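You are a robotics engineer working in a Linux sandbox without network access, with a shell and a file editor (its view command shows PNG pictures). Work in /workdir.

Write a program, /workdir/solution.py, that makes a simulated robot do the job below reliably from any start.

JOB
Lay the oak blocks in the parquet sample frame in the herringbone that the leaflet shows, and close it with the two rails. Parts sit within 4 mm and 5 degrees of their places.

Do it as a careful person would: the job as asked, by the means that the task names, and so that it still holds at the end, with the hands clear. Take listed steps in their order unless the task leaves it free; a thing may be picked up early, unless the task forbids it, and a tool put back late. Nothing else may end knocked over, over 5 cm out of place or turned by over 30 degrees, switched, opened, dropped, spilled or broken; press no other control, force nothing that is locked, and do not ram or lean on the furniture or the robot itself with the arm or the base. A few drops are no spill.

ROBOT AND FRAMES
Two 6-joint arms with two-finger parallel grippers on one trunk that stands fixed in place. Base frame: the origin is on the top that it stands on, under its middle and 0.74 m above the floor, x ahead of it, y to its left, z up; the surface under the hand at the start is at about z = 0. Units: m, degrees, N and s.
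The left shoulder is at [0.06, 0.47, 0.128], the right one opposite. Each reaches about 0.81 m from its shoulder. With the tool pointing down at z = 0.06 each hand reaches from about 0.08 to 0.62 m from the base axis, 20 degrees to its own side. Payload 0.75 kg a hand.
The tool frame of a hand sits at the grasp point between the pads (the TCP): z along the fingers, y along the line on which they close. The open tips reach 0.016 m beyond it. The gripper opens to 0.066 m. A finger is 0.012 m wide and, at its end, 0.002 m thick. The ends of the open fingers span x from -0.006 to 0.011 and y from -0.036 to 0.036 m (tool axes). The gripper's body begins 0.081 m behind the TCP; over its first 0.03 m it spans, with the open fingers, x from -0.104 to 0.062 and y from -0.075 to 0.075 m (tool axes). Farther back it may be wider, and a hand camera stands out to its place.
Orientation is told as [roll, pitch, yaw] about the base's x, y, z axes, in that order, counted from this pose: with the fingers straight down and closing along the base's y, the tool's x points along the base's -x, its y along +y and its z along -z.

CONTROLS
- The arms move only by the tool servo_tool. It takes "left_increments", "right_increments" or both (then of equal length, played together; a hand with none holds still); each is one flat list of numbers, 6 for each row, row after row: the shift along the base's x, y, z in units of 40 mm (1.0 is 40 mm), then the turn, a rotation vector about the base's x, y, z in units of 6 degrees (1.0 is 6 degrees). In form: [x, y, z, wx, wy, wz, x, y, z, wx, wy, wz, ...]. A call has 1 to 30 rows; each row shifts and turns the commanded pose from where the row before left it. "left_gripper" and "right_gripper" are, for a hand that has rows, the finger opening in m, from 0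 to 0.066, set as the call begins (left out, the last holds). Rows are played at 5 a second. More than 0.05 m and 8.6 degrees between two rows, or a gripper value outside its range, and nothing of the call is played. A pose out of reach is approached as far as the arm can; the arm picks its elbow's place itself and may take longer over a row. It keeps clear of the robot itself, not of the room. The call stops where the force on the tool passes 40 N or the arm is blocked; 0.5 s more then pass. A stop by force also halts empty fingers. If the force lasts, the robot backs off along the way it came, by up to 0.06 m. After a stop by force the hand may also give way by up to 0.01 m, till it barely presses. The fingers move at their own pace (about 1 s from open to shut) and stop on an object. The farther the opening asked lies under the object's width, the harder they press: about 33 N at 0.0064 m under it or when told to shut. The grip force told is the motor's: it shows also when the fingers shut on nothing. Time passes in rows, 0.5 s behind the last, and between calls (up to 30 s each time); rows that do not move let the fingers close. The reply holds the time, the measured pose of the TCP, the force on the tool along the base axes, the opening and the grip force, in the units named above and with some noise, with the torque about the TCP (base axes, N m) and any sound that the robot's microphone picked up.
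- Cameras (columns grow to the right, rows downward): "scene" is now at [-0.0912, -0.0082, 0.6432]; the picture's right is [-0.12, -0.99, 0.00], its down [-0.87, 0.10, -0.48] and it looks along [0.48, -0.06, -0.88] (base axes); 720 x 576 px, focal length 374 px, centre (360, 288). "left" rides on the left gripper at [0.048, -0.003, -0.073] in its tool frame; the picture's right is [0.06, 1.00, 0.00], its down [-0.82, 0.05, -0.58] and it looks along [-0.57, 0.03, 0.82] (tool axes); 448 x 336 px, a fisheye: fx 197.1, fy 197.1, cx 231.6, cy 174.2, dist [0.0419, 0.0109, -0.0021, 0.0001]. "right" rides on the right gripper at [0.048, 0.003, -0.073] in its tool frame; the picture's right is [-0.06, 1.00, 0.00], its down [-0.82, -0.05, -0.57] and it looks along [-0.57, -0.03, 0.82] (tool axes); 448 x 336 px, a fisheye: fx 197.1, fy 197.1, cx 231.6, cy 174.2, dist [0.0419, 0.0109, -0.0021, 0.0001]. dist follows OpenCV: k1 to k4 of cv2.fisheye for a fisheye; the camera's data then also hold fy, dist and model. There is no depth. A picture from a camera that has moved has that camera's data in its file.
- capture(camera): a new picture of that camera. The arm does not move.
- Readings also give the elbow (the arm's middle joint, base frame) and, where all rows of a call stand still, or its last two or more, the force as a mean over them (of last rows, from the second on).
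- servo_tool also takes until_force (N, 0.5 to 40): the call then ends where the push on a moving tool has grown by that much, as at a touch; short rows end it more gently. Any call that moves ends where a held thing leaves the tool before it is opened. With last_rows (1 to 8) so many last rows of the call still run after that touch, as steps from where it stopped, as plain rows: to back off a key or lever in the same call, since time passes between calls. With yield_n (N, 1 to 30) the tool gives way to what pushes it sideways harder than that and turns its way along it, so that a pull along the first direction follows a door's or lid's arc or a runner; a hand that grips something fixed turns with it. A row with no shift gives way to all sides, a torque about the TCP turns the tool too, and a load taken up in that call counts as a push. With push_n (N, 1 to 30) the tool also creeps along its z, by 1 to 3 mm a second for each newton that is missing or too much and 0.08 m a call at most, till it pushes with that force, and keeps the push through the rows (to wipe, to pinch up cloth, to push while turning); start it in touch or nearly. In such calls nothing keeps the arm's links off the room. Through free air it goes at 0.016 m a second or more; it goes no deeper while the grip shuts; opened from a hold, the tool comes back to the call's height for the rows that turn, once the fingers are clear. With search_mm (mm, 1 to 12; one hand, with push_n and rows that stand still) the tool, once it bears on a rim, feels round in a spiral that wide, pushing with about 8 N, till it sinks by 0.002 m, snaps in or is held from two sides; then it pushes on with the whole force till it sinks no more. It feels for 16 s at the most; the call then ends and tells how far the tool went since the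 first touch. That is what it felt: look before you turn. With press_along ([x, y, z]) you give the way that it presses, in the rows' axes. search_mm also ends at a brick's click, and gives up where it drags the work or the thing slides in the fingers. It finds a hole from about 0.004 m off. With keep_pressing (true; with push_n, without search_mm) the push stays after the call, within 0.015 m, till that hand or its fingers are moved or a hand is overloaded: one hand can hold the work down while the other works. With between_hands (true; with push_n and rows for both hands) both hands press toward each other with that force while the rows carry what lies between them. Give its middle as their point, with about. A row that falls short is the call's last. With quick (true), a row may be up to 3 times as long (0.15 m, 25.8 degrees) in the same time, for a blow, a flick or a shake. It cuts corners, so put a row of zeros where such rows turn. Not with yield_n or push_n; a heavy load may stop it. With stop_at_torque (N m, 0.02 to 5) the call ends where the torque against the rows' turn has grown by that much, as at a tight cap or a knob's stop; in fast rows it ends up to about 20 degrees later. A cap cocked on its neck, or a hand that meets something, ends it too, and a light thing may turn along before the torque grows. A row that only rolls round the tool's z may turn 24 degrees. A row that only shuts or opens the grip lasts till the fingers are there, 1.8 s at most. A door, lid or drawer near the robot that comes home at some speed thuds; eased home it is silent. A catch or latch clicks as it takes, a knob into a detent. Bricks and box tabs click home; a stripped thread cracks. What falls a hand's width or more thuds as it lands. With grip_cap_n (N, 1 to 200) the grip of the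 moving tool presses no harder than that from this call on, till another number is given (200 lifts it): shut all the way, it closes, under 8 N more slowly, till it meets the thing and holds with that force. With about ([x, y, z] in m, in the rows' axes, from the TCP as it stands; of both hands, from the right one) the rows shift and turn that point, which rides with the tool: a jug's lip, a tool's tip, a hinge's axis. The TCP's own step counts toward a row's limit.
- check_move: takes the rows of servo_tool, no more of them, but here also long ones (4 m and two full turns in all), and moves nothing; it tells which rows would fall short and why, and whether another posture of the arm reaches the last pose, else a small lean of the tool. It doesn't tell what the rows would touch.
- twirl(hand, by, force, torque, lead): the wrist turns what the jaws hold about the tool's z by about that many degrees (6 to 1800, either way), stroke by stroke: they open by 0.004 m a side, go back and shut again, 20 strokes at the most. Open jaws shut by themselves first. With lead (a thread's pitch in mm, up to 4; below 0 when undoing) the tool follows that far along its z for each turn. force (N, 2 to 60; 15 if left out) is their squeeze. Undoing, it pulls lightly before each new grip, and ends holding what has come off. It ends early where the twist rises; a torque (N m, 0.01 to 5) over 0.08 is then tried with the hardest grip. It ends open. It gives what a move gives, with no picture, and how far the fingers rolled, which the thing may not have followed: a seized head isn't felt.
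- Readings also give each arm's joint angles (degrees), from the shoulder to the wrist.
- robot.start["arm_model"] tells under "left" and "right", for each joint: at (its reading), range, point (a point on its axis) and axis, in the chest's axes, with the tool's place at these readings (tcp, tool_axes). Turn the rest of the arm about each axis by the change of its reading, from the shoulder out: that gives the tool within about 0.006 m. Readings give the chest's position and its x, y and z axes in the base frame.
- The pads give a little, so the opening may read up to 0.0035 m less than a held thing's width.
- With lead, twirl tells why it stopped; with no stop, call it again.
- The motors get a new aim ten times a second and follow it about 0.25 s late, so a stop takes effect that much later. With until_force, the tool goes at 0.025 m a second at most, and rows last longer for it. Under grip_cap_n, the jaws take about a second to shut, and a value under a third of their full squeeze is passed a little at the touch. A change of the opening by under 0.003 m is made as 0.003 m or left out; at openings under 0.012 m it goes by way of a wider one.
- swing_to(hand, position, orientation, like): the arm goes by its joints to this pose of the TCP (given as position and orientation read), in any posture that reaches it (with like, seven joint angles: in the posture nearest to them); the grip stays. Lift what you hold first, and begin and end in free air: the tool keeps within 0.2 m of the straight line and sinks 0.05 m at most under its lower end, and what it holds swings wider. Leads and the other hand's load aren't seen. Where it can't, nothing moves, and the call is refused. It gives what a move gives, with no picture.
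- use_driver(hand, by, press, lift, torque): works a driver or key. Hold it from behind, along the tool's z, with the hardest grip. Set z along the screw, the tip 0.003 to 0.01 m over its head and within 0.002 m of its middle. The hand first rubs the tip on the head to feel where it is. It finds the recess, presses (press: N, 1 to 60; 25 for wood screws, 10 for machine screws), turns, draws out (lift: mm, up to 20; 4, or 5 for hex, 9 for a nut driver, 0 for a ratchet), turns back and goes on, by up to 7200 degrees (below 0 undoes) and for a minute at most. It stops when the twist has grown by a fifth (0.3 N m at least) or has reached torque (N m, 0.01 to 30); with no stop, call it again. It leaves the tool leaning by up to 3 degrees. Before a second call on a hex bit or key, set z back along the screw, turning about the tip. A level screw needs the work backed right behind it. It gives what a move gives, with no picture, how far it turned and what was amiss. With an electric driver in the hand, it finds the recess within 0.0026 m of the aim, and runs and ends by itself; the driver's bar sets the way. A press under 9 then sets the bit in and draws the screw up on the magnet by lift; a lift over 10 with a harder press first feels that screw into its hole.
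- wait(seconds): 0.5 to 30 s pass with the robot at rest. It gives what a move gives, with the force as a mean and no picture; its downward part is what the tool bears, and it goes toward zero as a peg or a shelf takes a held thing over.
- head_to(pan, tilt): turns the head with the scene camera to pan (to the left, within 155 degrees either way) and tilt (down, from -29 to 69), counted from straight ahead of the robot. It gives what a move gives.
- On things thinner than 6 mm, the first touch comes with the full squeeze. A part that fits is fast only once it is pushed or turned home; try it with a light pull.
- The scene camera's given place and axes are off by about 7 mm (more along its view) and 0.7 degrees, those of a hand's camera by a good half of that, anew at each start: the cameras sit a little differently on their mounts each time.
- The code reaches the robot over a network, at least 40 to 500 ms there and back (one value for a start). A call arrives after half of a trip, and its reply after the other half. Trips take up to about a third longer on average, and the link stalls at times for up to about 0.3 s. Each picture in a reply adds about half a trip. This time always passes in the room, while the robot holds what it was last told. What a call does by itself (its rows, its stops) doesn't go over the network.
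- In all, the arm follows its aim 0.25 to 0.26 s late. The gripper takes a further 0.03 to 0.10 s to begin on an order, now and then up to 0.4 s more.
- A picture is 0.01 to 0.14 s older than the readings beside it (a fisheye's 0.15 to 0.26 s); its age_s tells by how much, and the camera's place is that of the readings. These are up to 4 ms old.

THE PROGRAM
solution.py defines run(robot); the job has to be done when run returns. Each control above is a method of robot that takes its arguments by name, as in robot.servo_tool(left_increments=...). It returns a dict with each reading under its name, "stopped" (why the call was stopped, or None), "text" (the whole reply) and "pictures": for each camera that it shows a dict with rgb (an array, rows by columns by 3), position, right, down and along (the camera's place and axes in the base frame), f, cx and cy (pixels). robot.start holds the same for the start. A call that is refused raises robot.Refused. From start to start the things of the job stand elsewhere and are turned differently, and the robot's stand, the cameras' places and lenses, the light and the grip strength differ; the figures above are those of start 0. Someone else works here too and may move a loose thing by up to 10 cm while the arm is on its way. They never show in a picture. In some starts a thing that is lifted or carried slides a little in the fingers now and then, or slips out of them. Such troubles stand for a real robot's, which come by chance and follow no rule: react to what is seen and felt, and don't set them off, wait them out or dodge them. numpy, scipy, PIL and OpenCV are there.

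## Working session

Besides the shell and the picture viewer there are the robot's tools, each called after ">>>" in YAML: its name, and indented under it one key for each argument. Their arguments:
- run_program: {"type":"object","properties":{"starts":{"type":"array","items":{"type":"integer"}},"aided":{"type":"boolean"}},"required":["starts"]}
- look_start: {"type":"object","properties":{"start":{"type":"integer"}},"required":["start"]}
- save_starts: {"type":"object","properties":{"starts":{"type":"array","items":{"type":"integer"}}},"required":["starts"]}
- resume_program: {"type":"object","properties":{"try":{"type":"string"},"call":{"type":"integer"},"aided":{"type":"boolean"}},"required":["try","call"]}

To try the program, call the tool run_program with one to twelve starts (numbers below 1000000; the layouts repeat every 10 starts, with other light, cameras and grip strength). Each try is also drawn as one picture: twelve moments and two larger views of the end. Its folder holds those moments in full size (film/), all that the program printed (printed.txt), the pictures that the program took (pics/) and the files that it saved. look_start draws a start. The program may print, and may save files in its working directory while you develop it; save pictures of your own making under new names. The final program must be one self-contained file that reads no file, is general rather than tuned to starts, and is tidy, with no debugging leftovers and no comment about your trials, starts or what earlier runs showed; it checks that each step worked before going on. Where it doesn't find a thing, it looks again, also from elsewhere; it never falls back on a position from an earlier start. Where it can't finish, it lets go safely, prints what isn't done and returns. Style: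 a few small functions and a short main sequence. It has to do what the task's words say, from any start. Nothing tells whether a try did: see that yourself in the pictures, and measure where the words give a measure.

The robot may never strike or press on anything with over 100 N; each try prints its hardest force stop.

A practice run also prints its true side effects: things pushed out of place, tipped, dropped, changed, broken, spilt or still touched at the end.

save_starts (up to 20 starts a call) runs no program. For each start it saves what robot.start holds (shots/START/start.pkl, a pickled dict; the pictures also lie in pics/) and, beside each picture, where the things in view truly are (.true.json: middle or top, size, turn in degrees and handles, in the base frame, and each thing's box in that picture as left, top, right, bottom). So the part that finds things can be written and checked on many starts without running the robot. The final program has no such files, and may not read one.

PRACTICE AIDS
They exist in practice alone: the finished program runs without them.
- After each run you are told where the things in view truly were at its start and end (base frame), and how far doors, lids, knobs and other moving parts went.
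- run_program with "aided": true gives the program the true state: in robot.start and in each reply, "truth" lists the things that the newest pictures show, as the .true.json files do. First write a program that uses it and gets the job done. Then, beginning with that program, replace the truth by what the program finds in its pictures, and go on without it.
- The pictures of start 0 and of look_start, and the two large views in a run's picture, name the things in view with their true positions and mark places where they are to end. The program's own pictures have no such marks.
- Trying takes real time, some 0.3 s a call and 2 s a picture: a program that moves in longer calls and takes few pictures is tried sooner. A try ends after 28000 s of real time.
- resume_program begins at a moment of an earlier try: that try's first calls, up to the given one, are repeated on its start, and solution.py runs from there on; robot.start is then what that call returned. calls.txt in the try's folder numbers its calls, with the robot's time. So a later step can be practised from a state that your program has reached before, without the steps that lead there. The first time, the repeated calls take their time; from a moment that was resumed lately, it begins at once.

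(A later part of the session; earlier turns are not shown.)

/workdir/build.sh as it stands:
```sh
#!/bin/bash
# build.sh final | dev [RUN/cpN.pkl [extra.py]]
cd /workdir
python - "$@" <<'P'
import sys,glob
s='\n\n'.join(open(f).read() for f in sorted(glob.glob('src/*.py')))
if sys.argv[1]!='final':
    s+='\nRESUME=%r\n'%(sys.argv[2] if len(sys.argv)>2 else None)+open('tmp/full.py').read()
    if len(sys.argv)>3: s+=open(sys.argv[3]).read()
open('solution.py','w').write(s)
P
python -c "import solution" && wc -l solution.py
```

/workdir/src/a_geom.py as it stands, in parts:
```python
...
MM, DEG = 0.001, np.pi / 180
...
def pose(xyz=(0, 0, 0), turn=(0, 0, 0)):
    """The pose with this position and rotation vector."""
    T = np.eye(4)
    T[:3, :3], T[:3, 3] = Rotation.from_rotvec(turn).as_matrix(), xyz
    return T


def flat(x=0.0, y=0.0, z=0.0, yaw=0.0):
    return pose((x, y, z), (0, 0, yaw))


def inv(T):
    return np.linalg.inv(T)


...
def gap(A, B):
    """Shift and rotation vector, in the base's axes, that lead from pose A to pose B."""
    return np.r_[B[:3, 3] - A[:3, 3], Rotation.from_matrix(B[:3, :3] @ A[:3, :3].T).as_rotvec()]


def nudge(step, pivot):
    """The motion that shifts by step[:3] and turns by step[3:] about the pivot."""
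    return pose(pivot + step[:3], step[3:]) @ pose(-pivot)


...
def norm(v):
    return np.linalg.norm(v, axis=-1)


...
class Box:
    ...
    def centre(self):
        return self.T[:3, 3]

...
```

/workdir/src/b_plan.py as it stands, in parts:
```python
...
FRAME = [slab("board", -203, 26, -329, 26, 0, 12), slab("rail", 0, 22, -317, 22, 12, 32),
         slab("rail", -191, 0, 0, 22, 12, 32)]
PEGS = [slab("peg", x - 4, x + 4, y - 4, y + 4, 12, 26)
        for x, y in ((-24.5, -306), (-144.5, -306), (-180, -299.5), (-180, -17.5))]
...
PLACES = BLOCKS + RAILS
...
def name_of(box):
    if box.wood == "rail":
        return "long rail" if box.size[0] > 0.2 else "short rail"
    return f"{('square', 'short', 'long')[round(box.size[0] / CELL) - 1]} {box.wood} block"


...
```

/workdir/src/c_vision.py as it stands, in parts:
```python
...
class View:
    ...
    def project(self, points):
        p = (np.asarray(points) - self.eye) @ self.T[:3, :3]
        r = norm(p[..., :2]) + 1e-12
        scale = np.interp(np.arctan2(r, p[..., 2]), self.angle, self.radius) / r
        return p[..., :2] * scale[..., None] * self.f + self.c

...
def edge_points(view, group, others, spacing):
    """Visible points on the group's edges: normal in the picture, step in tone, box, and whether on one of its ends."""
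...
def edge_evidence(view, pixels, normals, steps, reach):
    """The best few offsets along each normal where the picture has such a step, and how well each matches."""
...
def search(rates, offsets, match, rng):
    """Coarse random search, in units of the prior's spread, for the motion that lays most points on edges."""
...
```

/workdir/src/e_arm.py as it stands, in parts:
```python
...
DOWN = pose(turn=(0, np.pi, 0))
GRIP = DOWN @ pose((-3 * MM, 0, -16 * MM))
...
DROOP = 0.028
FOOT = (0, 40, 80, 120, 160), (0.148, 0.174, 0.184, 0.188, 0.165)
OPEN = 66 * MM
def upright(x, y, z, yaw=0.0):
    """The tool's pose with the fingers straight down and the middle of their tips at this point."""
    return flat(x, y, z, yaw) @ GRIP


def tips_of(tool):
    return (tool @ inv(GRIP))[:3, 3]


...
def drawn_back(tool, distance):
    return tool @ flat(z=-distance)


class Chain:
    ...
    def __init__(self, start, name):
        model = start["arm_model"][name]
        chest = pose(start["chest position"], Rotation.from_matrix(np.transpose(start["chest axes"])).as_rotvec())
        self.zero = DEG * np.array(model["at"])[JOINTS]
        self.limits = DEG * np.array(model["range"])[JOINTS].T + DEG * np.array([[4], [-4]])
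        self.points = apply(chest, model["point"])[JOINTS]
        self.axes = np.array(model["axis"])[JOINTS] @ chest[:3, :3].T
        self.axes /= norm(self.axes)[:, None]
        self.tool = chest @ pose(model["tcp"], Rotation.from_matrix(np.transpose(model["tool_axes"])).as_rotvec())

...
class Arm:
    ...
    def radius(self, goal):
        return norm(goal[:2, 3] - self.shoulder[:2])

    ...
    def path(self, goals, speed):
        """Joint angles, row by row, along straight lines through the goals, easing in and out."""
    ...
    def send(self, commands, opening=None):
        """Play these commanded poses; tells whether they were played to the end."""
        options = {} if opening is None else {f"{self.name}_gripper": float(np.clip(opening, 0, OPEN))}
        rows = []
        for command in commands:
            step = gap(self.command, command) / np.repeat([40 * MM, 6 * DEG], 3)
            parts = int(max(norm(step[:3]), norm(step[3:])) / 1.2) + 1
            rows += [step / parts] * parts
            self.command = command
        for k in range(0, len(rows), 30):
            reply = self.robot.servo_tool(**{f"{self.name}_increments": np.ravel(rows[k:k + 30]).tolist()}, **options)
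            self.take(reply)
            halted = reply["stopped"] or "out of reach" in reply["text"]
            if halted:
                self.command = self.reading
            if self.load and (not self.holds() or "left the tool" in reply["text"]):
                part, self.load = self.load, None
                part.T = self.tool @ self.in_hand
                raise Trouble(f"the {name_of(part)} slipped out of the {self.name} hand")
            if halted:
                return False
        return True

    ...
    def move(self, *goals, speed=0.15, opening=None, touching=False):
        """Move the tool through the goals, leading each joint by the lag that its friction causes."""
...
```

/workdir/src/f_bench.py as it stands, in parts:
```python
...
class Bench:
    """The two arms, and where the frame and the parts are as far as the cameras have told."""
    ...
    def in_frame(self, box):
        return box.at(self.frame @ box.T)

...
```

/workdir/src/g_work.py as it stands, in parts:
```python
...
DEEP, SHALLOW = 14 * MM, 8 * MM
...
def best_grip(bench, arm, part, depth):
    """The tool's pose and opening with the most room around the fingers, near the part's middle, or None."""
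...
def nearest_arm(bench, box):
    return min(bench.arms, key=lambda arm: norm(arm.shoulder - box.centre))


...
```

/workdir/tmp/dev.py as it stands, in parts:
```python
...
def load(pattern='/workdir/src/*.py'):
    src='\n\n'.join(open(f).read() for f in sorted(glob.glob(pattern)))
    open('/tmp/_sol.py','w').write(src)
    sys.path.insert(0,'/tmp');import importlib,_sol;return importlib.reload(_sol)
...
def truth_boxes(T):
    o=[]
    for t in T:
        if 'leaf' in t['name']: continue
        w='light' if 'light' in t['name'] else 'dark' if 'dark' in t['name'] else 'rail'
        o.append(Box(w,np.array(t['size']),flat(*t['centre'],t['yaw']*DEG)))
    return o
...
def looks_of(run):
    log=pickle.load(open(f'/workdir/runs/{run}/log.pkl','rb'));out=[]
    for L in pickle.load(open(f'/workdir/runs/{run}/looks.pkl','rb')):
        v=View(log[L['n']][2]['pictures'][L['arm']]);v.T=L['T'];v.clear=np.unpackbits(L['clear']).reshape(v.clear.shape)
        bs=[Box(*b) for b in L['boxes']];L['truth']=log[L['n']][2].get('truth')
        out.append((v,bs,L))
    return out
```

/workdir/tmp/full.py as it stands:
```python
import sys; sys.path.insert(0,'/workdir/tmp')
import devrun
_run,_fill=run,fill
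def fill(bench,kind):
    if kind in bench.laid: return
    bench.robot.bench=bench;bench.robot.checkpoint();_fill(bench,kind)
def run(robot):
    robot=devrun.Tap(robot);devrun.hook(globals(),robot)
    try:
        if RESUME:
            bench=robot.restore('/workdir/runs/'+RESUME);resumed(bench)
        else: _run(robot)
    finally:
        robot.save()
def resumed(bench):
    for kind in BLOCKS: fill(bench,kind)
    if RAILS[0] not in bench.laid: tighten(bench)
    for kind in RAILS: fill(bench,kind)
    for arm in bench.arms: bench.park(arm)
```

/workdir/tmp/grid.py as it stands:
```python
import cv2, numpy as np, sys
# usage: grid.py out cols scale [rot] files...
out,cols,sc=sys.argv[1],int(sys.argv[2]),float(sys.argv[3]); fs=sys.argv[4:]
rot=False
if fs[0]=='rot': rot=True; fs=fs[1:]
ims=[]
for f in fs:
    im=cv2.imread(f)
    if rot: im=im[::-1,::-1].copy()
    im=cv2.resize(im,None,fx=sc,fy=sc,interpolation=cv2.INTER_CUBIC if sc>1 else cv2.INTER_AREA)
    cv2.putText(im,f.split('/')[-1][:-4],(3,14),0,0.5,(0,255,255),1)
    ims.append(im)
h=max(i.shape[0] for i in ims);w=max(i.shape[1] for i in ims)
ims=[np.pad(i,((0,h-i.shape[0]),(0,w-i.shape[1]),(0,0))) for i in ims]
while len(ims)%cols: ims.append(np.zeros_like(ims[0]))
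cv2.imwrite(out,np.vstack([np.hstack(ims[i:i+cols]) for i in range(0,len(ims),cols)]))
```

```bash
cd /workdir && sed -n 100,130p runs/019_start13/calls.txt | cut -c1-200; python tmp/grid.py tmp/a.png 2 0.7 runs/019_start13/dbg/018.jpg runs/019_start13/dbg/019.jpg runs/019_start13/dbg/020.jpg runs/019_start13/dbg/017.jpg
python - <<'P'
import pickle,numpy as np
np.set_printoptions(linewidth=200,suppress=True,precision=4)
L=pickle.load(open('/workdir/runs/019_start13/log.pkl','rb'))
for i,(k,kw,r) in enumerate(L):
    if 104<=i<=127:
        t=[(x['name'],x['centre'],x['yaw']) for x in r.get('truth') or [] if 'dark' in x['name'] and abs(x['size'][0]-.084)<.01 or abs(x['size'][1]-.084)<.01]
        print(i,k,r.get('left_position'),r.get('right_position'),r.get('right_orientation'),r.get('right_grip_width'),r.get('right_wrist_force'),t)
P
```

```text
100 179.2 s servo_tool
101 180.8 s servo_tool
102 181.8 s servo_tool
103 183.2 s servo_tool
104 184.9 s servo_tool
105 188.7 s servo_tool
106 189.9 s servo_tool
107 190.7 s servo_tool
108 190.8 s capture
109 197.8 s servo_tool
110 203.6 s servo_tool
111 204.4 s servo_tool
112 204.6 s capture
113 206.3 s servo_tool
114 207.6 s servo_tool
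115 209.0 s servo_tool
116 210.8 s servo_tool
117 212.8 s servo_tool
118 214.9 s servo_tool
119 216.1 s servo_tool
120 217.1 s servo_tool
121 218.7 s servo_tool
122 220.7 s servo_tool
123 222.7 s servo_tool
124 226.4 s servo_tool
125 227.2 s servo_tool
126 227.3 s capture
127 233.6 s servo_tool
128 233.7 s capture
129 235.5 s head_to
130 235.6 s capture
104 servo_tool [0.3563, -0.023, 0.0562] [0.2553, -0.5573, 0.2736] [0.4, 0.8, -0.8] 0.066 [-0.8, -0.1, -0.3] [('short dark oak block', [0.356, -0.017, 0.022], 0.0), ('short dark oak block', [0.501, -0.452, 0.01], 0.0)]
105 servo_tool [0.3212, -0.0398, 0.095] [0.2553, -0.5573, 0.2736] [0.4, 0.8, -0.8] 0.066 [-0.2, -0.4, -0.1] [('short dark oak block', [0.356, -0.017, 0.022], 0.0), ('short dark oak block', [0.501, -0.452, 0.01], 0.0)]
106 servo_tool [0.3191, -0.0365, 0.0884] [0.2553, -0.5573, 0.2736] [0.4, 0.8, -0.8] 0.066 [-0.2, -0.3, 0.5] [('short dark oak block', [0.356, -0.017, 0.022], 0.0), ('short dark oak block', [0.501, -0.452, 0.01], 0.0)]
107 servo_tool [0.3191, -0.0365, 0.0887] [0.2553, -0.5573, 0.2736] [0.4, 0.8, -0.8] 0.066 [0.3, 0.3, 0.2] [('short dark oak block', [0.356, -0.017, 0.022], 0.0), ('short dark oak block', [0.501, -0.452, 0.01], 0.0)]
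108 capture None None None None None [('short dark oak block', [0.356, -0.017, 0.022], 0.0), ('short dark oak block', [0.501, -0.452, 0.01], 0.0)]
109 servo_tool [0.2596, 0.5439, 0.2751] [0.2553, -0.5573, 0.2736] [0.4, 0.8, -0.8] 0.066 [-0.1, -0.8, -1.3] [('short dark oak block', [0.356, -0.017, 0.022], 0.0), ('short dark oak block', [0.501, -0.452, 0.01], 0.0)]
110 servo_tool [0.2599, 0.5443, 0.2759] [0.3593, -0.0533, 0.0867] [-3.4, -0.9, 0.2] 0.066 [-8.4, -13.4, -1.6] [('short dark oak block', [0.304, -0.031, 0.022], -1.0), ('short dark oak block', [0.501, -0.452, 0.01], 0.0)]
111 servo_tool [0.26, 0.5443, 0.276] [0.3593, -0.0532, 0.0867] [-3.4, -0.9, 0.2] 0.066 [-7.4, -13.4, -0.9] [('short dark oak block', [0.304, -0.031, 0.022], -1.0), ('short dark oak block', [0.501, -0.452, 0.01], 0.0)]
112 capture None None None None None [('short dark oak block', [0.304, -0.031, 0.022], -1.0), ('short dark oak block', [0.501, -0.452, 0.01], 0.0)]
113 servo_tool [0.26, 0.5444, 0.2762] [0.358, -0.0523, 0.0614] [-1.4, -0.8, 0.2] 0.0 [1.4, 1.6, 4.4] [('short dark oak block', [0.304, -0.031, 0.022], -1.0), ('short dark oak block', [0.501, -0.452, 0.01], 0.0)]
114 servo_tool [0.26, 0.5444, 0.2762] [0.3592, -0.051, 0.0541] [-1.3, -0.6, 0.2] 0.0 [-3.5, -4.2, 1.6] [('short dark oak block', [0.304, -0.031, 0.022], -1.0), ('short dark oak block', [0.501, -0.452, 0.01], 0.0)]
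115 servo_tool [0.2601, 0.5445, 0.2763] [0.3604, -0.0522, 0.0383] [-1.2, -0.6, 0.2] 0.0 [-0.2, 0.6, 4.1] [('short dark oak block', [0.304, -0.031, 0.022], -1.0), ('short dark oak block', [0.501, -0.452, 0.01], 0.0)]
116 servo_tool [0.2601, 0.5445, 0.2764] [0.3608, -0.0299, 0.0356] [-1.5, -1.0, 0.2] 0.0 [-9.7, -13.4, -0.4] [('short dark oak block', [0.304, -0.031, 0.022], -1.0), ('short dark oak block', [0.501, -0.452, 0.01], 0.0)]
117 servo_tool [0.2601, 0.5448, 0.2762] [0.3618, -0.04, 0.058] [-1.5, -0.7, 0.0] 0.0 [1.8, 3.0, -7.0] [('short dark oak block', [0.304, -0.031, 0.022], -1.0), ('short dark oak block', [0.501, -0.452, 0.01], 0.0)]
118 servo_tool [0.2602, 0.5448, 0.2762] [0.2983, -0.008, 0.0615] [-1.7, -1.0, 0.1] 0.0 [3.8, 7.1, -4.4] [('short dark oak block', [0.304, -0.031, 0.022], -1.0), ('short dark oak block', [0.501, -0.452, 0.01], 0.0)]
119 servo_tool [0.2602, 0.5449, 0.2762] [0.2993, -0.0063, 0.0561] [-0.8, -1.3, 0.2] 0.0 [0.4, 1.8, 4.3] [('short dark oak block', [0.304, -0.031, 0.022], -1.0), ('short dark oak block', [0.501, -0.452, 0.01], 0.0)]
120 servo_tool [0.2602, 0.5449, 0.2763] [0.2994, -0.0062, 0.0554] [-1.1, -1.1, 0.2] 0.0 [-5.8, -14.1, -1.8] [('short dark oak block', [0.304, -0.031, 0.022], -1.0), ('short dark oak block', [0.501, -0.452, 0.01], 0.0)]
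121 servo_tool [0.2602, 0.5449, 0.2763] [0.299, -0.0078, 0.0372] [-1.2, -1.0, 0.8] 0.0 [0.8, 1.0, 5.0] [('short dark oak block', [0.304, -0.031, 0.022], -1.0), ('short dark oak block', [0.501, -0.452, 0.01], 0.0)]
122 servo_tool [0.2602, 0.545, 0.2763] [0.3203, -0.0062, 0.0359] [-1.2, -0.8, 0.3] 0.0 [-8.1, -13.9, 0.5] [('short dark oak block', [0.304, -0.031, 0.022], -1.0), ('short dark oak block', [0.501, -0.452, 0.01], 0.0)]
123 servo_tool [0.2603, 0.545, 0.2763] [0.3117, -0.0038, 0.0579] [-1.7, -1.0, 0.3] 0.0 [1.2, 2.6, -6.2] [('short dark oak block', [0.303, -0.032, 0.022], 0.0), ('short dark oak block', [0.501, -0.452, 0.01], 0.0)]
124 servo_tool [0.2603, 0.5451, 0.2763] [0.3312, -0.0222, 0.0914] [-0.3, 0.5, 44.9] 0.066 [1.9, 5.1, -4.9] [('short dark oak block', [0.303, -0.032, 0.022], 0.0), ('short dark oak block', [0.501, -0.452, 0.01], 0.0)]
125 servo_tool [0.2603, 0.5451, 0.2763] [0.3312, -0.0221, 0.0918] [-0.3, 0.5, 44.9] 0.066 [3.8, 4.5, -4.0] [('short dark oak block', [0.303, -0.032, 0.022], 0.0), ('short dark oak block', [0.501, -0.452, 0.01], 0.0)]
126 capture None None None None None [('short dark oak block', [0.303, -0.032, 0.022], 0.0), ('short dark oak block', [0.501, -0.452, 0.01], 0.0)]
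127 servo_tool [0.2603, 0.5452, 0.2763] [0.255, -0.5548, 0.2742] [0.3, 0.0, -0.4] 0.066 [-4.9, 3.0, -6.4] [('short dark oak block', [0.303, -0.032, 0.022], 0.0), ('short dark oak block', [0.501, -0.452, 0.01], 0.0)]
```

View /workdir/tmp/a.png

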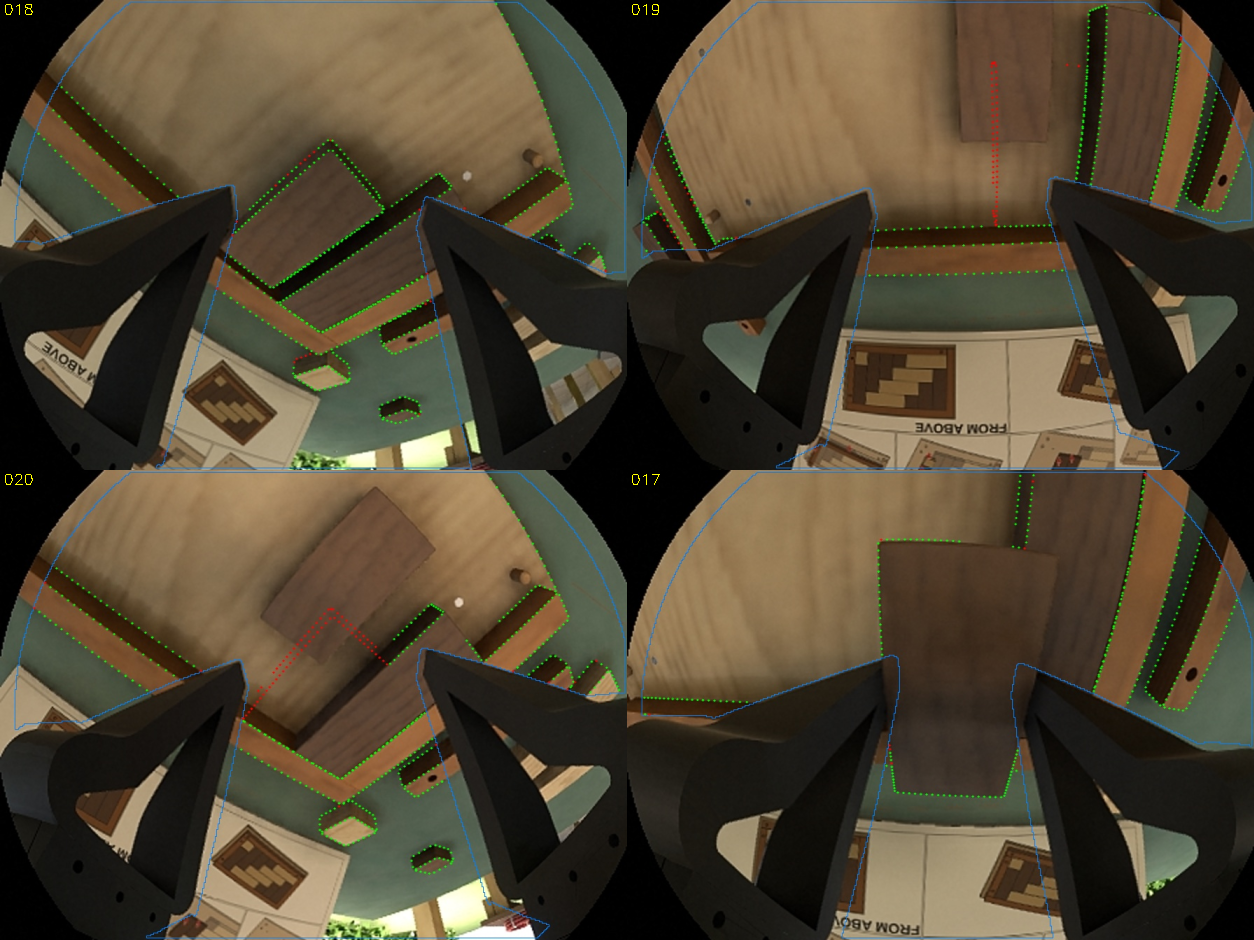

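```bash
cd /workdir && cat tmp/x3.py; cat tmp/dev.py | head -80; python - <<'P'
import pickle,numpy as np,sys
sys.path.insert(0,'tmp')
from dev import *
np.set_printoptions(linewidth=200,suppress=True,precision=4)
L=pickle.load(open('/workdir/runs/019_start10/log.pkl','rb'))
def rd(r,n): return pose(r[n+'_position'],Rotation.from_euler('xyz',r[n+'_orientation'],degrees=True).as_rotvec())@DOWN
C=rd(L[0][2],'left');sh=np.array([.06,.47])
for i,(k,kw,r) in enumerate(L[:70]):
    if k=='servo_tool' and 'left_increments' in kw:
        rows=np.reshape(kw['left_increments'],(-1,6))*np.repeat([.04,6*DEG],3);rs=[]
        for s in rows:
            C=nudge(s,C[:3,3])@C;rs.append((norm(C[:2,3]-sh),norm(drawn_back(C,.09)[:2,3]-sh),C[2,3]))
        R=rd(r,'left')
        if i>=46: print(i,'read r',norm(R[:2,3]-sh).round(4),norm(drawn_back(R,.09)[:2,3]-sh).round(4),R[:3,3],r['left_orientation'],r['left_joint angles'],'cmd',np.array(rs[:2]+rs[-2:]).ravel(), 'reach' in r['text'])
        if r['stopped'] or 'out of reach' in r['text']: C=R
P
```

```text
def _run(robot):
    import pickle,re
    bench=Bench(robot);out=[];R=robot._r
    for arm in bench.arms: arm.move(arm.park)
    arm=bench.arms[0]
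    for sw in (-60,-20):
        for roll in range(-160,161,40):
          line=''
          for lean in (0,10,-10):
            u=np.r_[np.cos(sw*DEG),np.sin(sw*DEG)];rs=np.arange(.23,.119,-.005)
            poses=[upright(*arm.shoulder[:2]+.27*u,.05,sw*DEG),upright(*arm.shoulder[:2]+.27*u,.05,(sw+roll)*DEG)]+[flat(*arm.shoulder[:2]+r*u,.006,(sw+roll)*DEG)@pose(turn=(0,lean*DEG,0))@GRIP for r in rs]
            T=arm.command;rows=[]
            for P in poses: rows.append(gap(T,P)/np.repeat([40*MM,6*DEG],3));T=P
            t=R.check_move(**{arm.name+'_increments':np.ravel(rows).tolist()})['text'];m=re.search(r'\(row (\d+): (.{14})',t)
            line+='  %s'%('ok' if not m else '%.3f %s'%(rs[int(m.group(1))-3],m.group(2)))
          print(sw,roll,line)
import sys,glob,pickle
def load(pattern='/workdir/src/*.py'):
    src='\n\n'.join(open(f).read() for f in sorted(glob.glob(pattern)))
    open('/tmp/_sol.py','w').write(src)
    sys.path.insert(0,'/tmp');import importlib,_sol;return importlib.reload(_sol)
S=load();globals().update({k:v for k,v in vars(S).items() if not k.startswith('__')})
np.set_printoptions(linewidth=200,suppress=True,precision=2)
def truth_boxes(T):
    o=[]
    for t in T:
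        if 'leaf' in t['name']: continue
        w='light' if 'light' in t['name'] else 'dark' if 'dark' in t['name'] else 'rail'
        o.append(Box(w,np.array(t['size']),flat(*t['centre'],t['yaw']*DEG)))
    return o
def draw(view,boxes,sc=2,others=()):
    im=cv2.resize(view.rgb[:,:,::-1].clip(0,255).astype(np.uint8),None,fx=sc,fy=sc,interpolation=cv2.INTER_CUBIC)
    m=cv2.resize(view.clear,None,fx=sc,fy=sc,interpolation=cv2.INTER_NEAREST)
    im[(m==0)&(cv2.dilate(m,np.ones((3,3)))>0)]=(255,128,0)
    pts,n,st,*_=edge_points(view,boxes,others,4)
    if len(pts):
        px=view.project(pts);off,ma=edge_evidence(view,px,n,st,4);ok=((ma>0.15)&(np.abs(off)<1)).any(1)
        for p,o in zip(px,ok):
            cv2.circle(im,tuple(np.rint(((p+.5)*sc-.5)*8).astype(int)),8,(0,255,0) if o else (0,0,255),-1,cv2.LINE_AA,3)
    return im
def montage(ims,cols,f='/workdir/tmp/a.png'):
    h=max(i.shape[0] for i in ims);w=max(i.shape[1] for i in ims)
    ims=[np.pad(i,((0,h-i.shape[0]),(0,w-i.shape[1]),(0,0))) for i in ims]
    while len(ims)%cols: ims.append(np.zeros_like(ims[0]))
    cv2.imwrite(f,np.vstack([np.hstack(ims[i:i+cols]) for i in range(0,len(ims),cols)]))
def looks_of(run):
    log=pickle.load(open(f'/workdir/runs/{run}/log.pkl','rb'));out=[]
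    for L in pickle.load(open(f'/workdir/runs/{run}/looks.pkl','rb')):
        v=View(log[L['n']][2]['pictures'][L['arm']]);v.T=L['T'];v.clear=np.unpackbits(L['clear']).reshape(v.clear.shape)
        bs=[Box(*b) for b in L['boxes']];L['truth']=log[L['n']][2].get('truth')
        out.append((v,bs,L))
    return out
49 read r 0.1768 0.1783 [0.1937 0.3543 0.0675] [1.2, -0.2, 21.8] [41.6, -25.5, 0.0, 147.1, -0.8, 59.4, 63.8] cmd [0.213  0.2149 0.2734 0.2101 0.2106 0.2731 0.1789 0.1815 0.0633 0.1775 0.18   0.0632] False
50 read r 0.1767 0.1782 [0.1936 0.3544 0.0675] [1.2, -0.2, 21.8] [41.6, -25.5, 0.0, 147.1, -0.8, 59.4, 63.8] cmd [0.1775 0.18   0.0632 0.1775 0.18   0.0632] False
52 read r 0.1802 0.1819 [0.197  0.353  0.0398] [0.8, 0.8, 20.9] [40.2, -20.2, 0.0, 149.7, 0.4, 51.7, 60.8] cmd [0.1785 0.1818 0.0529 0.1799 0.1831 0.0424 0.1808 0.1839 0.0355 0.1811 0.1841 0.0338] False
53 read r 0.1795 0.1812 [0.1965 0.3535 0.0385] [0.8, 0.8, 20.9] [40.1, -20.2, 0.0, 149.9, 0.4, 51.3, 60.8] cmd [0.1811 0.1841 0.0257 0.1813 0.184  0.0189 0.1814 0.184  0.0139 0.1814 0.184  0.0133] True
54 read r 0.1792 0.1809 [0.1963 0.3536 0.0382] [0.8, 0.8, 20.9] [40.1, -20.2, 0.0, 150.0, 0.4, 51.3, 60.8] cmd [0.1795 0.1812 0.0385 0.1795 0.1812 0.0385 0.1795 0.1812 0.0385 0.1795 0.1812 0.0385] False
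55 read r 0.1794 0.1825 [0.1962 0.3532 0.0708] [1.5, 1.4, 20.8] [40.0, -24.5, 0.0, 145.6, 0.6, 60.9, 60.5] cmd [0.1844 0.1858 0.0452 0.1842 0.1856 0.0572 0.184  0.1854 0.0754 0.1839 0.1854 0.0772] False
56 read r 0.212 0.2154 [0.2616 0.5355 0.2718] [-2.2, 1.6, 1.9] [-19.6, -25.8, 0.0, 106.7, 1.6, 101.3, -17.4] cmd [0.1839 0.1854 0.0772 0.2003 0.2019 0.0745 0.2132 0.2152 0.276  0.2132 0.2152 0.276 ] False
57 read r 0.2101 0.2119 [0.2579 0.5407 0.273 ] [-0.9, 0.9, 1.8] [-20.2, -26.7, 0.0, 107.1, 0.6, 100.8, -18.3] cmd [0.2092 0.2097 0.276  0.2085 0.2084 0.2759 0.2085 0.2084 0.2759 0.2084 0.2082 0.2759] False
59 read r 0.2201 0.222 [0.2187 0.3175 0.1231] [0.8, 0.9, 2.3] [43.7, -21.9, 0.0, 132.5, 0.1, 70.6, 45.9] cmd [0.2084 0.2082 0.2759 0.2114 0.2121 0.2764 0.22   0.2219 0.1237 0.22   0.2219 0.1237] False
60 read r 0.22 0.2218 [0.2186 0.3176 0.123 ] [0.8, 0.9, 2.3] [43.7, -21.9, 0.0, 132.6, 0.1, 70.6, 45.9] cmd [0.22   0.2219 0.1237 0.22   0.2219 0.1237] False
62 read r 0.1806 0.1811 [0.196  0.3512 0.0636] [0.0, 0.7, 21.1] [40.5, -24.7, 0.0, 147.4, 0.8, 57.6, 61.2] cmd [0.22   0.2219 0.1236 0.2199 0.2196 0.1267 0.181  0.181  0.0655 0.1796 0.1796 0.0655] False
63 read r 0.1804 0.181 [0.1959 0.3513 0.0635] [0.0, 0.7, 21.1] [40.5, -24.7, 0.0, 147.4, 0.7, 57.6, 61.2] cmd [0.1796 0.1796 0.0655 0.1796 0.1796 0.0655] False
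65 read r 0.18 0.181 [0.197  0.3532 0.0404] [0.3, 0.8, 21.1] [39.8, -20.6, 0.0, 149.8, 0.7, 51.4, 60.4] cmd [0.1796 0.1806 0.055  0.1797 0.1809 0.0466 0.1798 0.181  0.0409 0.1798 0.1811 0.0398] False
66 read r 0.1798 0.1809 [0.197  0.3535 0.0384] [0.3, 0.8, 21.1] [39.8, -20.4, 0.0, 150.1, 0.7, 50.9, 60.4] cmd [0.1799 0.1812 0.0319 0.1801 0.1814 0.0247 0.1803 0.1816 0.0195 0.1803 0.1816 0.0189] True
67 read r 0.1796 0.1806 [0.1968 0.3536 0.0383] [0.3, 0.8, 21.1] [39.8, -20.4, 0.0, 150.2, 0.7, 50.9, 60.4] cmd [0.1798 0.1809 0.0384 0.1798 0.1809 0.0384 0.1798 0.1809 0.0384 0.1798 0.1809 0.0384] False
68 read r 0.179 0.1806 [0.1957 0.3533 0.0763] [0.7, 0.9, 21.3] [40.2, -26.1, 0.0, 145.6, 0.5, 61.6, 61.2] cmd [0.1835 0.183  0.0508 0.1833 0.1828 0.0628 0.1829 0.1825 0.081  0.1829 0.1825 0.0828] False
69 read r 0.212 0.2148 [0.2617 0.5353 0.2702] [-2.2, 1.2, 1.6] [-19.5, -26.0, 0.0, 107.2, 1.7, 100.6, -17.7] cmd [0.1829 0.1825 0.0827 0.1991 0.1994 0.0803 0.2133 0.2147 0.2759 0.2133 0.2147 0.2759] False
```

```bash
cd /workdir && cat > tmp/x3.py <<'P'
def _run(robot):
    import pickle,re
    bench=Bench(robot);out=[];R=robot._r
    for arm in bench.arms: arm.move(arm.park)
    print(robot.start['arm_model']['left']['range'])
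    def ok(arm,sw,roll,r,lean=0):
        u=np.r_[np.cos(sw*DEG),np.sin(sw*DEG)]
        poses=[upright(*arm.shoulder[:2]+.27*u,.09,sw*DEG),upright(*arm.shoulder[:2]+.27*u,.09,(sw+roll)*DEG)]+[flat(*arm.shoulder[:2]+r*u,z,(sw+roll)*DEG)@pose(turn=(0,lean*DEG,0))@GRIP for z in np.arange(.09,-.013,-.006)]
        T=arm.command;rows=[]
        for P in poses: rows.append(gap(T,P)/np.repeat([40*MM,6*DEG],3));T=P
        t=R.check_move(**{arm.name+'_increments':np.ravel(rows).tolist()})['text'];m=re.search(r'\(row (\d+): (.{24})',t)
        return None if not m else (int(m.group(1)),m.group(2))
    for arm,sw in ((bench.arms[0],-42),(bench.arms[1],42),(bench.arms[0],0)):
        for roll in range(-160,161,20):
            lo,hi,why=.13,.226,None
            for _ in range(5):
                w=ok(arm,sw,roll,(lo+hi)/2)
                if w: lo,why=(lo+hi)/2,w
                else: hi=(lo+hi)/2
            print(arm.name,sw,roll,'%.3f'%hi,why)
P
./build.sh dev "" tmp/x3.py
```

```text
1494 solution.py
```

>>> run_program:
  starts: [10]
  aided: true

```text
start 10: the program ran to its end; ended at 27 s after 257 calls; force stops 0; side effects: none; picture: runs/020_start10/film.png
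truly, at the start (base frame, m): long light oak block middle [0.223, 0.201, 0.01], turned 2.0 degrees; long light oak block middle [0.167, -0.347, 0.01], turned -17.0 degrees; long light oak block middle [0.274, 0.268, 0.01], turned -1.0 degrees; square light oak block middle [0.422, 0.28, 0.01], turned 20.0 degrees; square dark oak block middle [0.469, -0.521, 0.01], turned 5.0 degrees; long light oak block middle [0.259, -0.445, 0.01], turned -13.0 degrees; long dark oak block middle [0.181, 0.346, 0.01], turned 19.0 degrees; short dark oak block middle [0.375, 0.205, 0.01], turned -5.0 degrees; short dark oak block middle [0.41, -0.45, 0.01], turned -12.0 degrees; long dark oak block middle [0.255, -0.538, 0.01], turned -16.0 degrees; square dark oak block middle [0.302, 0.39, 0.01], turned -14.0 degrees; long dark oak block middle [0.426, -0.375, 0.01], turned 1.0 degrees; short frame rail middle [0.293, 0.145, 0.01], turned -2.0 degrees; long frame rail middle [0.417, -0.322, 0.01], turned -1.0 degrees; parquet leaflet middle [0.587, 0.013, 0.133], turned -97.0 degrees
truly, at the end (base frame, m): long light oak block middle [0.223, 0.201, 0.01], turned 2.0 degrees; long light oak block middle [0.167, -0.347, 0.01], turned -17.0 degrees; long light oak block middle [0.274, 0.268, 0.01], turned -1.0 degrees; square light oak block middle [0.422, 0.28, 0.01], turned 20.0 degrees; square dark oak block middle [0.469, -0.521, 0.01], turned 5.0 degrees; long light oak block middle [0.259, -0.445, 0.01], turned -13.0 degrees; long dark oak block middle [0.181, 0.346, 0.01], turned 19.0 degrees; short dark oak block middle [0.375, 0.205, 0.01], turned -5.0 degrees; short dark oak block middle [0.41, -0.45, 0.01], turned -12.0 degrees; long dark oak block middle [0.255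, -0.538, 0.01], turned -16.0 degrees; square dark oak block middle [0.302, 0.39, 0.01], turned -14.0 degrees; long dark oak block middle [0.426, -0.375, 0.01], turned 1.0 degrees; short frame rail middle [0.293, 0.145, 0.01], turned -2.0 degrees; long frame rail middle [0.417, -0.322, 0.01], turned -1.0 degrees
42 -120 0.184 (16, 'the arm would meet the r')
left -42 -100 0.181 (19, 'the arm would meet the r')
left -42 -80 0.181 (15, 'the arm would meet the r')
left -42 -60 0.181 (16, 'the arm would meet the r')
left -42 -40 0.169 (17, 'the arm would meet the r')
left -42 -20 0.166 (20, 'the arm would meet the r')
left -42 0 0.172 (20, 'the arm would meet the r')
left -42 20 0.166 (20, 'the arm would meet the r')
left -42 40 0.172 (16, 'the arm would meet the r')
left -42 60 0.187 (20, 'the arm would meet the r')
left -42 80 0.181 (16, 'the arm would meet the r')
left -42 100 0.196 (20, 'the arm would meet the r')
left -42 120 0.184 (16, 'the arm would meet the r')
left -42 140 0.172 (17, 'the arm would meet the r')
left -42 160 0.166 (20, 'the arm would meet the r')
right 42 -160 0.163 (20, 'the arm would meet the r')
right 42 -140 0.172 (17, 'the arm would meet the r')
right 42 -120 0.184 (17, 'the arm would meet the r')
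right 42 -100 0.184 (18, 'the arm would meet the r')
right 42 -80 0.181 (16, 'the arm would meet the r')
right 42 -60 0.184 (17, 'the arm would meet the r')
right 42 -40 0.172 (16, 'the arm would meet the r')
right 42 -20 0.154 (17, 'the arm would meet the r')
right 42 0 0.136 (17, 'the arm would meet the r')
right 42 20 0.148 (17, 'the arm would meet the r')
right 42 40 0.169 (18, 'the arm would meet the r')
right 42 60 0.181 (17, 'the arm would meet the r')
right 42 80 0.181 (17, 'the arm would meet the r')
right 42 100 0.181 (19, 'the arm would meet the r')
right 42 120 0.184 (17, 'the arm would meet the r')
right 42 140 0.175 (17, 'the arm would meet the r')
right 42 160 0.163 (20, 'the arm would meet the r')
left 0 -160 0.169 (20, 'the arm would meet the r')
left 0 -140 0.175 (18, 'the arm would meet the r')
left 0 -120 0.184 (20, 'the arm would meet the r')
left 0 -100 0.178 (20, 'the arm would meet the r')
left 0 -80 0.181 (20, 'the arm would meet the r')
left 0 -60 0.172 (16, 'the arm would meet the r')
left 0 -40 0.169 (17, 'the arm would meet the r')
left 0 -20 0.163 (20, 'the arm would meet the r')
left 0 0 0.163 (20, 'the arm would meet the r')
left 0 20 0.160 (20, 'the arm would meet the r')
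left 0 40 0.172 (16, 'the arm would meet the r')
left 0 60 0.184 (20, 'the arm would meet the r')
left 0 80 0.187 (20, 'the arm would meet the r')
left 0 100 0.187 (20, 'the arm would meet the r')
left 0 120 0.184 (20, 'the arm would meet the r')
left 0 140 0.172 (16, 'the arm would meet the r')
left 0 160 0.166 (20, 'the arm would meet the r')
```

```bash
cd /workdir && cat > tmp/t_sup.py <<'P'
import sys;sys.path.insert(0,'/workdir/tmp')
from dev import *
rows=[]
for run in sys.argv[1:]:
  for i,(v,bs,L) in enumerate(looks_of(run)):
    pts,n,st,idx,_=edge_points(v,bs,[],4)
    off,ma=edge_evidence(v,v.project(pts),n,st,4);ok=((ma>0.12)&(np.abs(off)<1.2)).any(1)
    for k,b in enumerate(bs):
        if k<3 or k==L['load'] or norm(b.centre-v.eye)>.35: continue
        t=(idx==k).sum()
        if t>=20: rows.append((ok[idx==k].mean(),t,run,i,name_of(b),b.centre.round(3),round(norm(b.centre-v.eye),3)))
rows.sort(key=lambda r:r[0])
print(len(rows))
for r in rows[:45]: print(r)
P
ls runs/*/looks.pkl; python tmp/t_sup.py 011_start4 009_start1 010_start1 019_start13 019_start10
```

```text
runs/008_start1/looks.pkl
runs/008_start4/looks.pkl
runs/009_start1/looks.pkl
runs/009_start10/looks.pkl
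runs/010_start1/looks.pkl
runs/011_start10/looks.pkl
runs/011_start4/looks.pkl
runs/012_start4/looks.pkl
runs/013_start4/looks.pkl
runs/014_start4/looks.pkl
runs/015_start1/looks.pkl
runs/015_start4/looks.pkl
runs/016_start4/looks.pkl
runs/017_start10/looks.pkl
runs/018_start10/looks.pkl
runs/019_start10/looks.pkl
runs/019_start13/looks.pkl
runs/020_start10/looks.pkl
805
(np.float64(0.13414634146341464), np.int64(82), '019_start13', 20, 'short dark block', array([0.36, 0.  , 0.02]), np.float64(0.166))
(np.float64(0.3118279569892473), np.int64(93), '019_start13', 19, 'short dark block', array([ 0.34, -0.01,  0.02]), np.float64(0.148))
(np.float64(0.6), np.int64(35), '011_start4', 28, 'long dark block', array([ 0.43, -0.29,  0.01]), np.float64(0.304))
(np.float64(0.6571428571428571), np.int64(35), '011_start4', 1, 'long light block', array([0.23, 0.29, 0.01]), np.float64(0.267))
(np.float64(0.6619718309859155), np.int64(71), '011_start4', 19, 'short rail', array([0.28, 0.22, 0.01]), np.float64(0.189))
(np.float64(0.6923076923076923), np.int64(52), '011_start4', 0, 'long light block', array([0.23, 0.29, 0.01]), np.float64(0.33))
(np.float64(0.7096774193548387), np.int64(31), '011_start4', 18, 'square light block', array([0.44, 0.38, 0.01]), np.float64(0.17))
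(np.float64(0.7142857142857143), np.int64(28), '011_start4', 17, 'square light block', array([0.44, 0.38, 0.01]), np.float64(0.181))
(np.float64(0.7142857142857143), np.int64(77), '019_start10', 24, 'long light block', array([0.22, 0.21, 0.01]), np.float64(0.192))
(np.float64(0.7252747252747253), np.int64(91), '011_start4', 41, 'long light block', array([0.22, 0.38, 0.01]), np.float64(0.146))
(np.float64(0.7272727272727273), np.int64(33), '011_start4', 61, 'long dark block', array([ 0.24, -0.45,  0.01]), np.float64(0.305))
(np.float64(0.7435897435897436), np.int64(78), '019_start10', 16, 'long light block', array([0.22, 0.21, 0.01]), np.float64(0.192))
(np.float64(0.75), np.int64(20), '019_start13', 3, 'long light block', array([0.25, 0.29, 0.01]), np.float64(0.336))
(np.float64(0.75), np.int64(28), '019_start10', 1, 'long light block', array([0.27, 0.28, 0.01]), np.float64(0.291))
(np.float64(0.7706422018348624), np.int64(109), '011_start4', 70, 'long dark block', array([ 0.34, -0.12,  0.02]), np.float64(0.167))
(np.float64(0.7733333333333333), np.int64(75), '019_start10', 20, 'long light block', array([0.22, 0.21, 0.01]), np.float64(0.193))
(np.float64(0.7747747747747747), np.int64(111), '019_start10', 11, 'long light block', array([0.27, 0.28, 0.01]), np.float64(0.215))
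(np.float64(0.7747747747747747), np.int64(111), '019_start10', 13, 'long light block', array([0.27, 0.28, 0.01]), np.float64(0.215))
(np.float64(0.7777777777777778), np.int64(45), '011_start4', 56, 'long dark block', array([ 0.24, -0.44,  0.01]), np.float64(0.173))
(np.float64(0.7777777777777778), np.int64(27), '019_start13', 3, 'long light block', array([0.23, 0.21, 0.01]), np.float64(0.269))
(np.float64(0.7790697674418605), np.int64(86), '011_start4', 54, 'square dark block', array([0.25, 0.  , 0.02]), np.float64(0.155))
(np.float64(0.78), np.int64(50), '011_start4', 52, 'long dark block', array([ 0.24, -0.45,  0.01]), np.float64(0.288))
(np.float64(0.78125), np.int64(32), '011_start4', 55, 'long rail', array([ 0.4 , -0.21,  0.01]), np.float64(0.303))
(np.float64(0.7847222222222222), np.int64(144), '011_start4', 69, 'long dark block', array([ 0.34, -0.13,  0.02]), np.float64(0.171))
(np.float64(0.7857142857142857), np.int64(112), '011_start4', 14, 'long dark block', array([0.34, 0.13, 0.02]), np.float64(0.165))
(np.float64(0.7894736842105263), np.int64(114), '011_start4', 15, 'long dark block', array([0.34, 0.13, 0.02]), np.float64(0.166))
(np.float64(0.7945205479452054), np.int64(73), '019_start10', 14, 'long light block', array([0.22, 0.21, 0.01]), np.float64(0.193))
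(np.float64(0.8), np.int64(30), '011_start4', 12, 'long light block', array([0.23, 0.29, 0.01]), np.float64(0.22))
(np.float64(0.8), np.int64(75), '019_start10', 10, 'long light block', array([0.22, 0.21, 0.01]), np.float64(0.197))
(np.float64(0.8026315789473685), np.int64(76), '019_start10', 18, 'long light block', array([0.22, 0.21, 0.01]), np.float64(0.193))
(np.float64(0.8032786885245902), np.int64(61), '011_start4', 82, 'long dark block', array([ 0.34, -0.12,  0.02]), np.float64(0.199))
(np.float64(0.803921568627451), np.int64(51), '011_start4', 79, 'long dark block', array([ 0.34, -0.12,  0.02]), np.float64(0.194))
(np.float64(0.8051948051948052), np.int64(77), '019_start10', 12, 'long light block', array([0.22, 0.21, 0.01]), np.float64(0.193))
(np.float64(0.8055555555555556), np.int64(36), '009_start1', 51, 'long light block', array([0.3 , 0.06, 0.02]), np.float64(0.155))
(np.float64(0.8067226890756303), np.int64(119), '009_start1', 62, 'long dark block', array([ 0.3 , -0.08,  0.02]), np.float64(0.176))
(np.float64(0.8076923076923077), np.int64(78), '019_start10', 22, 'long light block', array([0.22, 0.21, 0.01]), np.float64(0.194))
(np.float64(0.8090909090909091), np.int64(110), '011_start4', 20, 'short dark block', array([0.35, 0.08, 0.02]), np.float64(0.159))
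(np.float64(0.8090909090909091), np.int64(110), '019_start10', 17, 'long light block', array([0.27, 0.28, 0.01]), np.float64(0.215))
(np.float64(0.8095238095238095), np.int64(126), '009_start1', 14, 'long dark block', array([0.34, 0.14, 0.02]), np.float64(0.169))
(np.float64(0.8125), np.int64(32), '011_start4', 76, 'square dark block', array([0.26, 0.01, 0.02]), np.float64(0.184))
(np.float64(0.8125), np.int64(112), '019_start10', 19, 'long light block', array([0.27, 0.28, 0.01]), np.float64(0.215))
(np.float64(0.8166666666666667), np.int64(60), '011_start4', 57, 'long dark block', array([ 0.43, -0.28,  0.01]), np.float64(0.163))
(np.float64(0.8181818181818182), np.int64(22), '009_start1', 29, 'long dark block', array([ 0.43, -0.28,  0.01]), np.float64(0.254))
(np.float64(0.819047619047619), np.int64(105), '011_start4', 59, 'short dark block', array([ 0.27, -0.05,  0.02]), np.float64(0.162))
(np.float64(0.828125), np.int64(64), '011_start4', 28, 'long light block', array([ 0.25, -0.28,  0.01]), np.float64(0.168))
```

```bash
cd /workdir && cat > tmp/t_lay.py <<'P'
import sys,json;sys.path.insert(0,'/workdir/tmp')
from dev import *
class R: pass
def bench_of(s):
    st=pickle.load(open(f'/workdir/shots/{s}/start.pkl','rb'));r=R();r.start=st;b=Bench(r)
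    T=json.load(open(glob.glob(f'/workdir/shots/{s}/pics/*scene*.true.json')[0]))
    T=T if isinstance(T,list) else T['things']
    b.frame=flat(.4045,.0575 if s%10 in(0,3) else .1575);b.fixed=[b.in_frame(x) for x in FRAME];b.pegs=[b.in_frame(x) for x in PEGS]
    b.parts=truth_boxes(T)
    for p in b.parts:
        if p.size[1]>p.size[0]+.005: p.T=p.T@flat(yaw=np.pi/2);p.size=p.size[[1,0,2]]
        p.size=min([k for k in PLACES if k.wood==p.wood],key=lambda k:abs(k.size[0]-p.size[0])).size
    return b,[t for t in T if 'leaf' in t['name']]
if __name__=='__main__':
  for s in range(10):
    b,leaf=bench_of(s);print(s,len(b.parts),leaf and (leaf[0]['centre'],leaf[0]['size'],leaf[0]['yaw']))
    for p in b.parts:
        a=nearest_arm(b,p);g=best_grip(b,a,p,DEEP);r=a.radius(p.T)
        h=g and inv(g[0])@p.T
        if r<.215 or r>.5 or not g or abs(h[0,3]-.003)>.006 or abs(h[2,2])<.999 or g[1]<p.size[1]+.017:
            print('   ',name_of(p),p.centre[:2],a.name,'r %.3f'%r,g and ('roll %.0f along %.0f tilt %.0f depth %.0f spare %.1f'%(a.roll(g[0])/DEG,h[0,3]*1e3,np.arccos(min(1,-h[2,2]))/DEG,(p.size[2]-tips_of(g[0])[2])*1e3,(g[1]-p.size[1])*500)))
P
python - <<'P'
import re
f='/workdir/src/e_arm.py';s=open(f).read()
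s=s.replace("FOOT = (0, 40, 80, 120, 160), (0.148, 0.174, 0.184, 0.188, 0.165)","FOOT = (0, 20, 40, 60, 120, 160), (0.152, 0.164, 0.181, 0.193, 0.193, 0.174)")
open(f,'w').write(s)
P
ls shots/0/pics; python tmp/t_lay.py
```

```text
000_left.json
000_left.png
000_left.true.json
000_right.json
000_right.png
000_right.true.json
000_scene.json
000_scene.png
000_scene.true.json
0 14 ([0.587, 0.013, 0.133], [0.42, 0.193, 0.265], -97.0)
    long light block [ 0.17 -0.35] right r 0.163 roll -52 along 51 tilt 0 depth 14 spare 12.0
    long light block [ 0.26 -0.45] right r 0.201 roll -20 along 3 tilt 0 depth 14 spare 12.0
    long dark block [0.18 0.35] left r 0.174 roll 54 along 39 tilt 0 depth 14 spare 12.0
    long dark block [ 0.26 -0.54] right r 0.207 roll 3 along 3 tilt 0 depth 14 spare 12.0
1 14 []
    long light block [ 0.26 -0.29] right r 0.272 roll -38 along 3 tilt 0 depth 14 spare 7.5
    long light block [ 0.23 -0.35] right r 0.209 roll -34 along 3 tilt 0 depth 14 spare 6.0
    long dark block [0.26 0.47] left r 0.199 roll -19 along 3 tilt 0 depth 14 spare 12.0
    long dark block [ 0.26 -0.47] right r 0.201 roll 26 along 3 tilt 0 depth 14 spare 12.0
2 14 []
    long light block [0.21 0.39] left r 0.173 roll 30 along 3 tilt 0 depth 14 spare 12.0
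    long dark block [0.24 0.48] left r 0.185 roll -24 along 3 tilt 0 depth 14 spare 12.0
    long dark block [ 0.24 -0.46] right r 0.185 roll -27 along 3 tilt 0 depth 14 spare 12.0
3 14 ([0.62, -0.018, 0.133], [0.42, 0.193, 0.265], -91.0)
    square light block [0.47 0.13] left r 0.531 roll -147 along 3 tilt 0 depth 14 spare 12.0
    long light block [ 0.25 -0.45] right r 0.195 roll -7 along 3 tilt 0 depth 14 spare 10.5
    long dark block [0.22 0.37] left r 0.187 roll 25 along 3 tilt 0 depth 14 spare 12.0
    long dark block [ 0.22 -0.57] right r 0.187 roll 12 along 3 tilt 0 depth 14 spare 12.0
    long rail [ 0.37 -0.3 ] right r 0.354 roll -25 along 3 tilt 0 depth 14 spare 7.5
4 14 []
    long light block [0.22 0.39] left r 0.181 roll 29 along 3 tilt 0 depth 14 spare 12.0
    long light block [ 0.2  -0.36] right r 0.176 roll -38 along 15 tilt 0 depth 14 spare 12.0
    long dark block [0.26 0.47] left r 0.202 roll -12 along 3 tilt 0 depth 14 spare 12.0
    short dark block [ 0.37 -0.35] right r 0.335 roll -15 along -18 tilt 0 depth 14 spare 12.0
    long dark block [ 0.24 -0.44] right r 0.182 roll -15 along 3 tilt 0 depth 14 spare 12.0
5 14 ([0.59, 0.072, 0.133], [0.42, 0.193, 0.265], -93.0)
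    long light block [0.25 0.37] left r 0.211 roll 26 along 3 tilt 0 depth 14 spare 12.0
    long dark block [0.25 0.44] left r 0.189 roll 16 along 3 tilt 0 depth 14 spare 12.0
    long dark block [ 0.27 -0.44] right r 0.208 roll -13 along 3 tilt 0 depth 14 spare 12.0
6 14 []
    long light block [ 0.23 -0.35] right r 0.209 roll -30 along 3 tilt 0 depth 14 spare 12.0
    long dark block [0.26 0.44] left r 0.204 roll 14 along 3 tilt 0 depth 14 spare 9.0
    short dark block [0.4  0.29] left r 0.384 roll -159 along -4 tilt 0 depth 14 spare 12.0
    long dark block [ 0.26 -0.46] right r 0.202 roll 22 along 3 tilt 0 depth 14 spare 12.0
7 14 ([0.602, 0.098, 0.133], [0.42, 0.193, 0.265], -101.0)
    long light block [ 0.24 -0.36] right r 0.212 roll -24 along 3 tilt 0 depth 14 spare 10.5
    long dark block [0.26 0.46] left r 0.196 roll 17 along 3 tilt 0 depth 14 spare 12.0
    long dark block [ 0.27 -0.45] right r 0.209 roll -25 along 3 tilt 0 depth 14 spare 12.0
8 14 ([0.616, 0.061, 0.133], [0.42, 0.193, 0.265], -95.0)
    long light block [ 0.13 -0.3 ] right r 0.183 roll -65 along 27 tilt 0 depth 14 spare 12.0
    long dark block [0.27 0.48] left r 0.207 roll -25 along 3 tilt 0 depth 14 spare 12.0
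    long dark block [ 0.24 -0.46] right r 0.183 roll -30 along 3 tilt 0 depth 14 spare 12.0
9 14 ([0.633, 0.065, 0.133], [0.42, 0.193, 0.265], -91.0)
    long light block [0.2  0.36] left r 0.176 roll 47 along 27 tilt 0 depth 14 spare 10.5
    long light block [ 0.23 -0.35] right r 0.203 roll -36 along 3 tilt 0 depth 14 spare 12.0
    long dark block [0.26 0.43] left r 0.204 roll 11 along 15 tilt 0 depth 14 spare 12.0
    long dark block [ 0.25 -0.45] right r 0.191 roll -9 along 3 tilt 0 depth 14 spare 12.0
```

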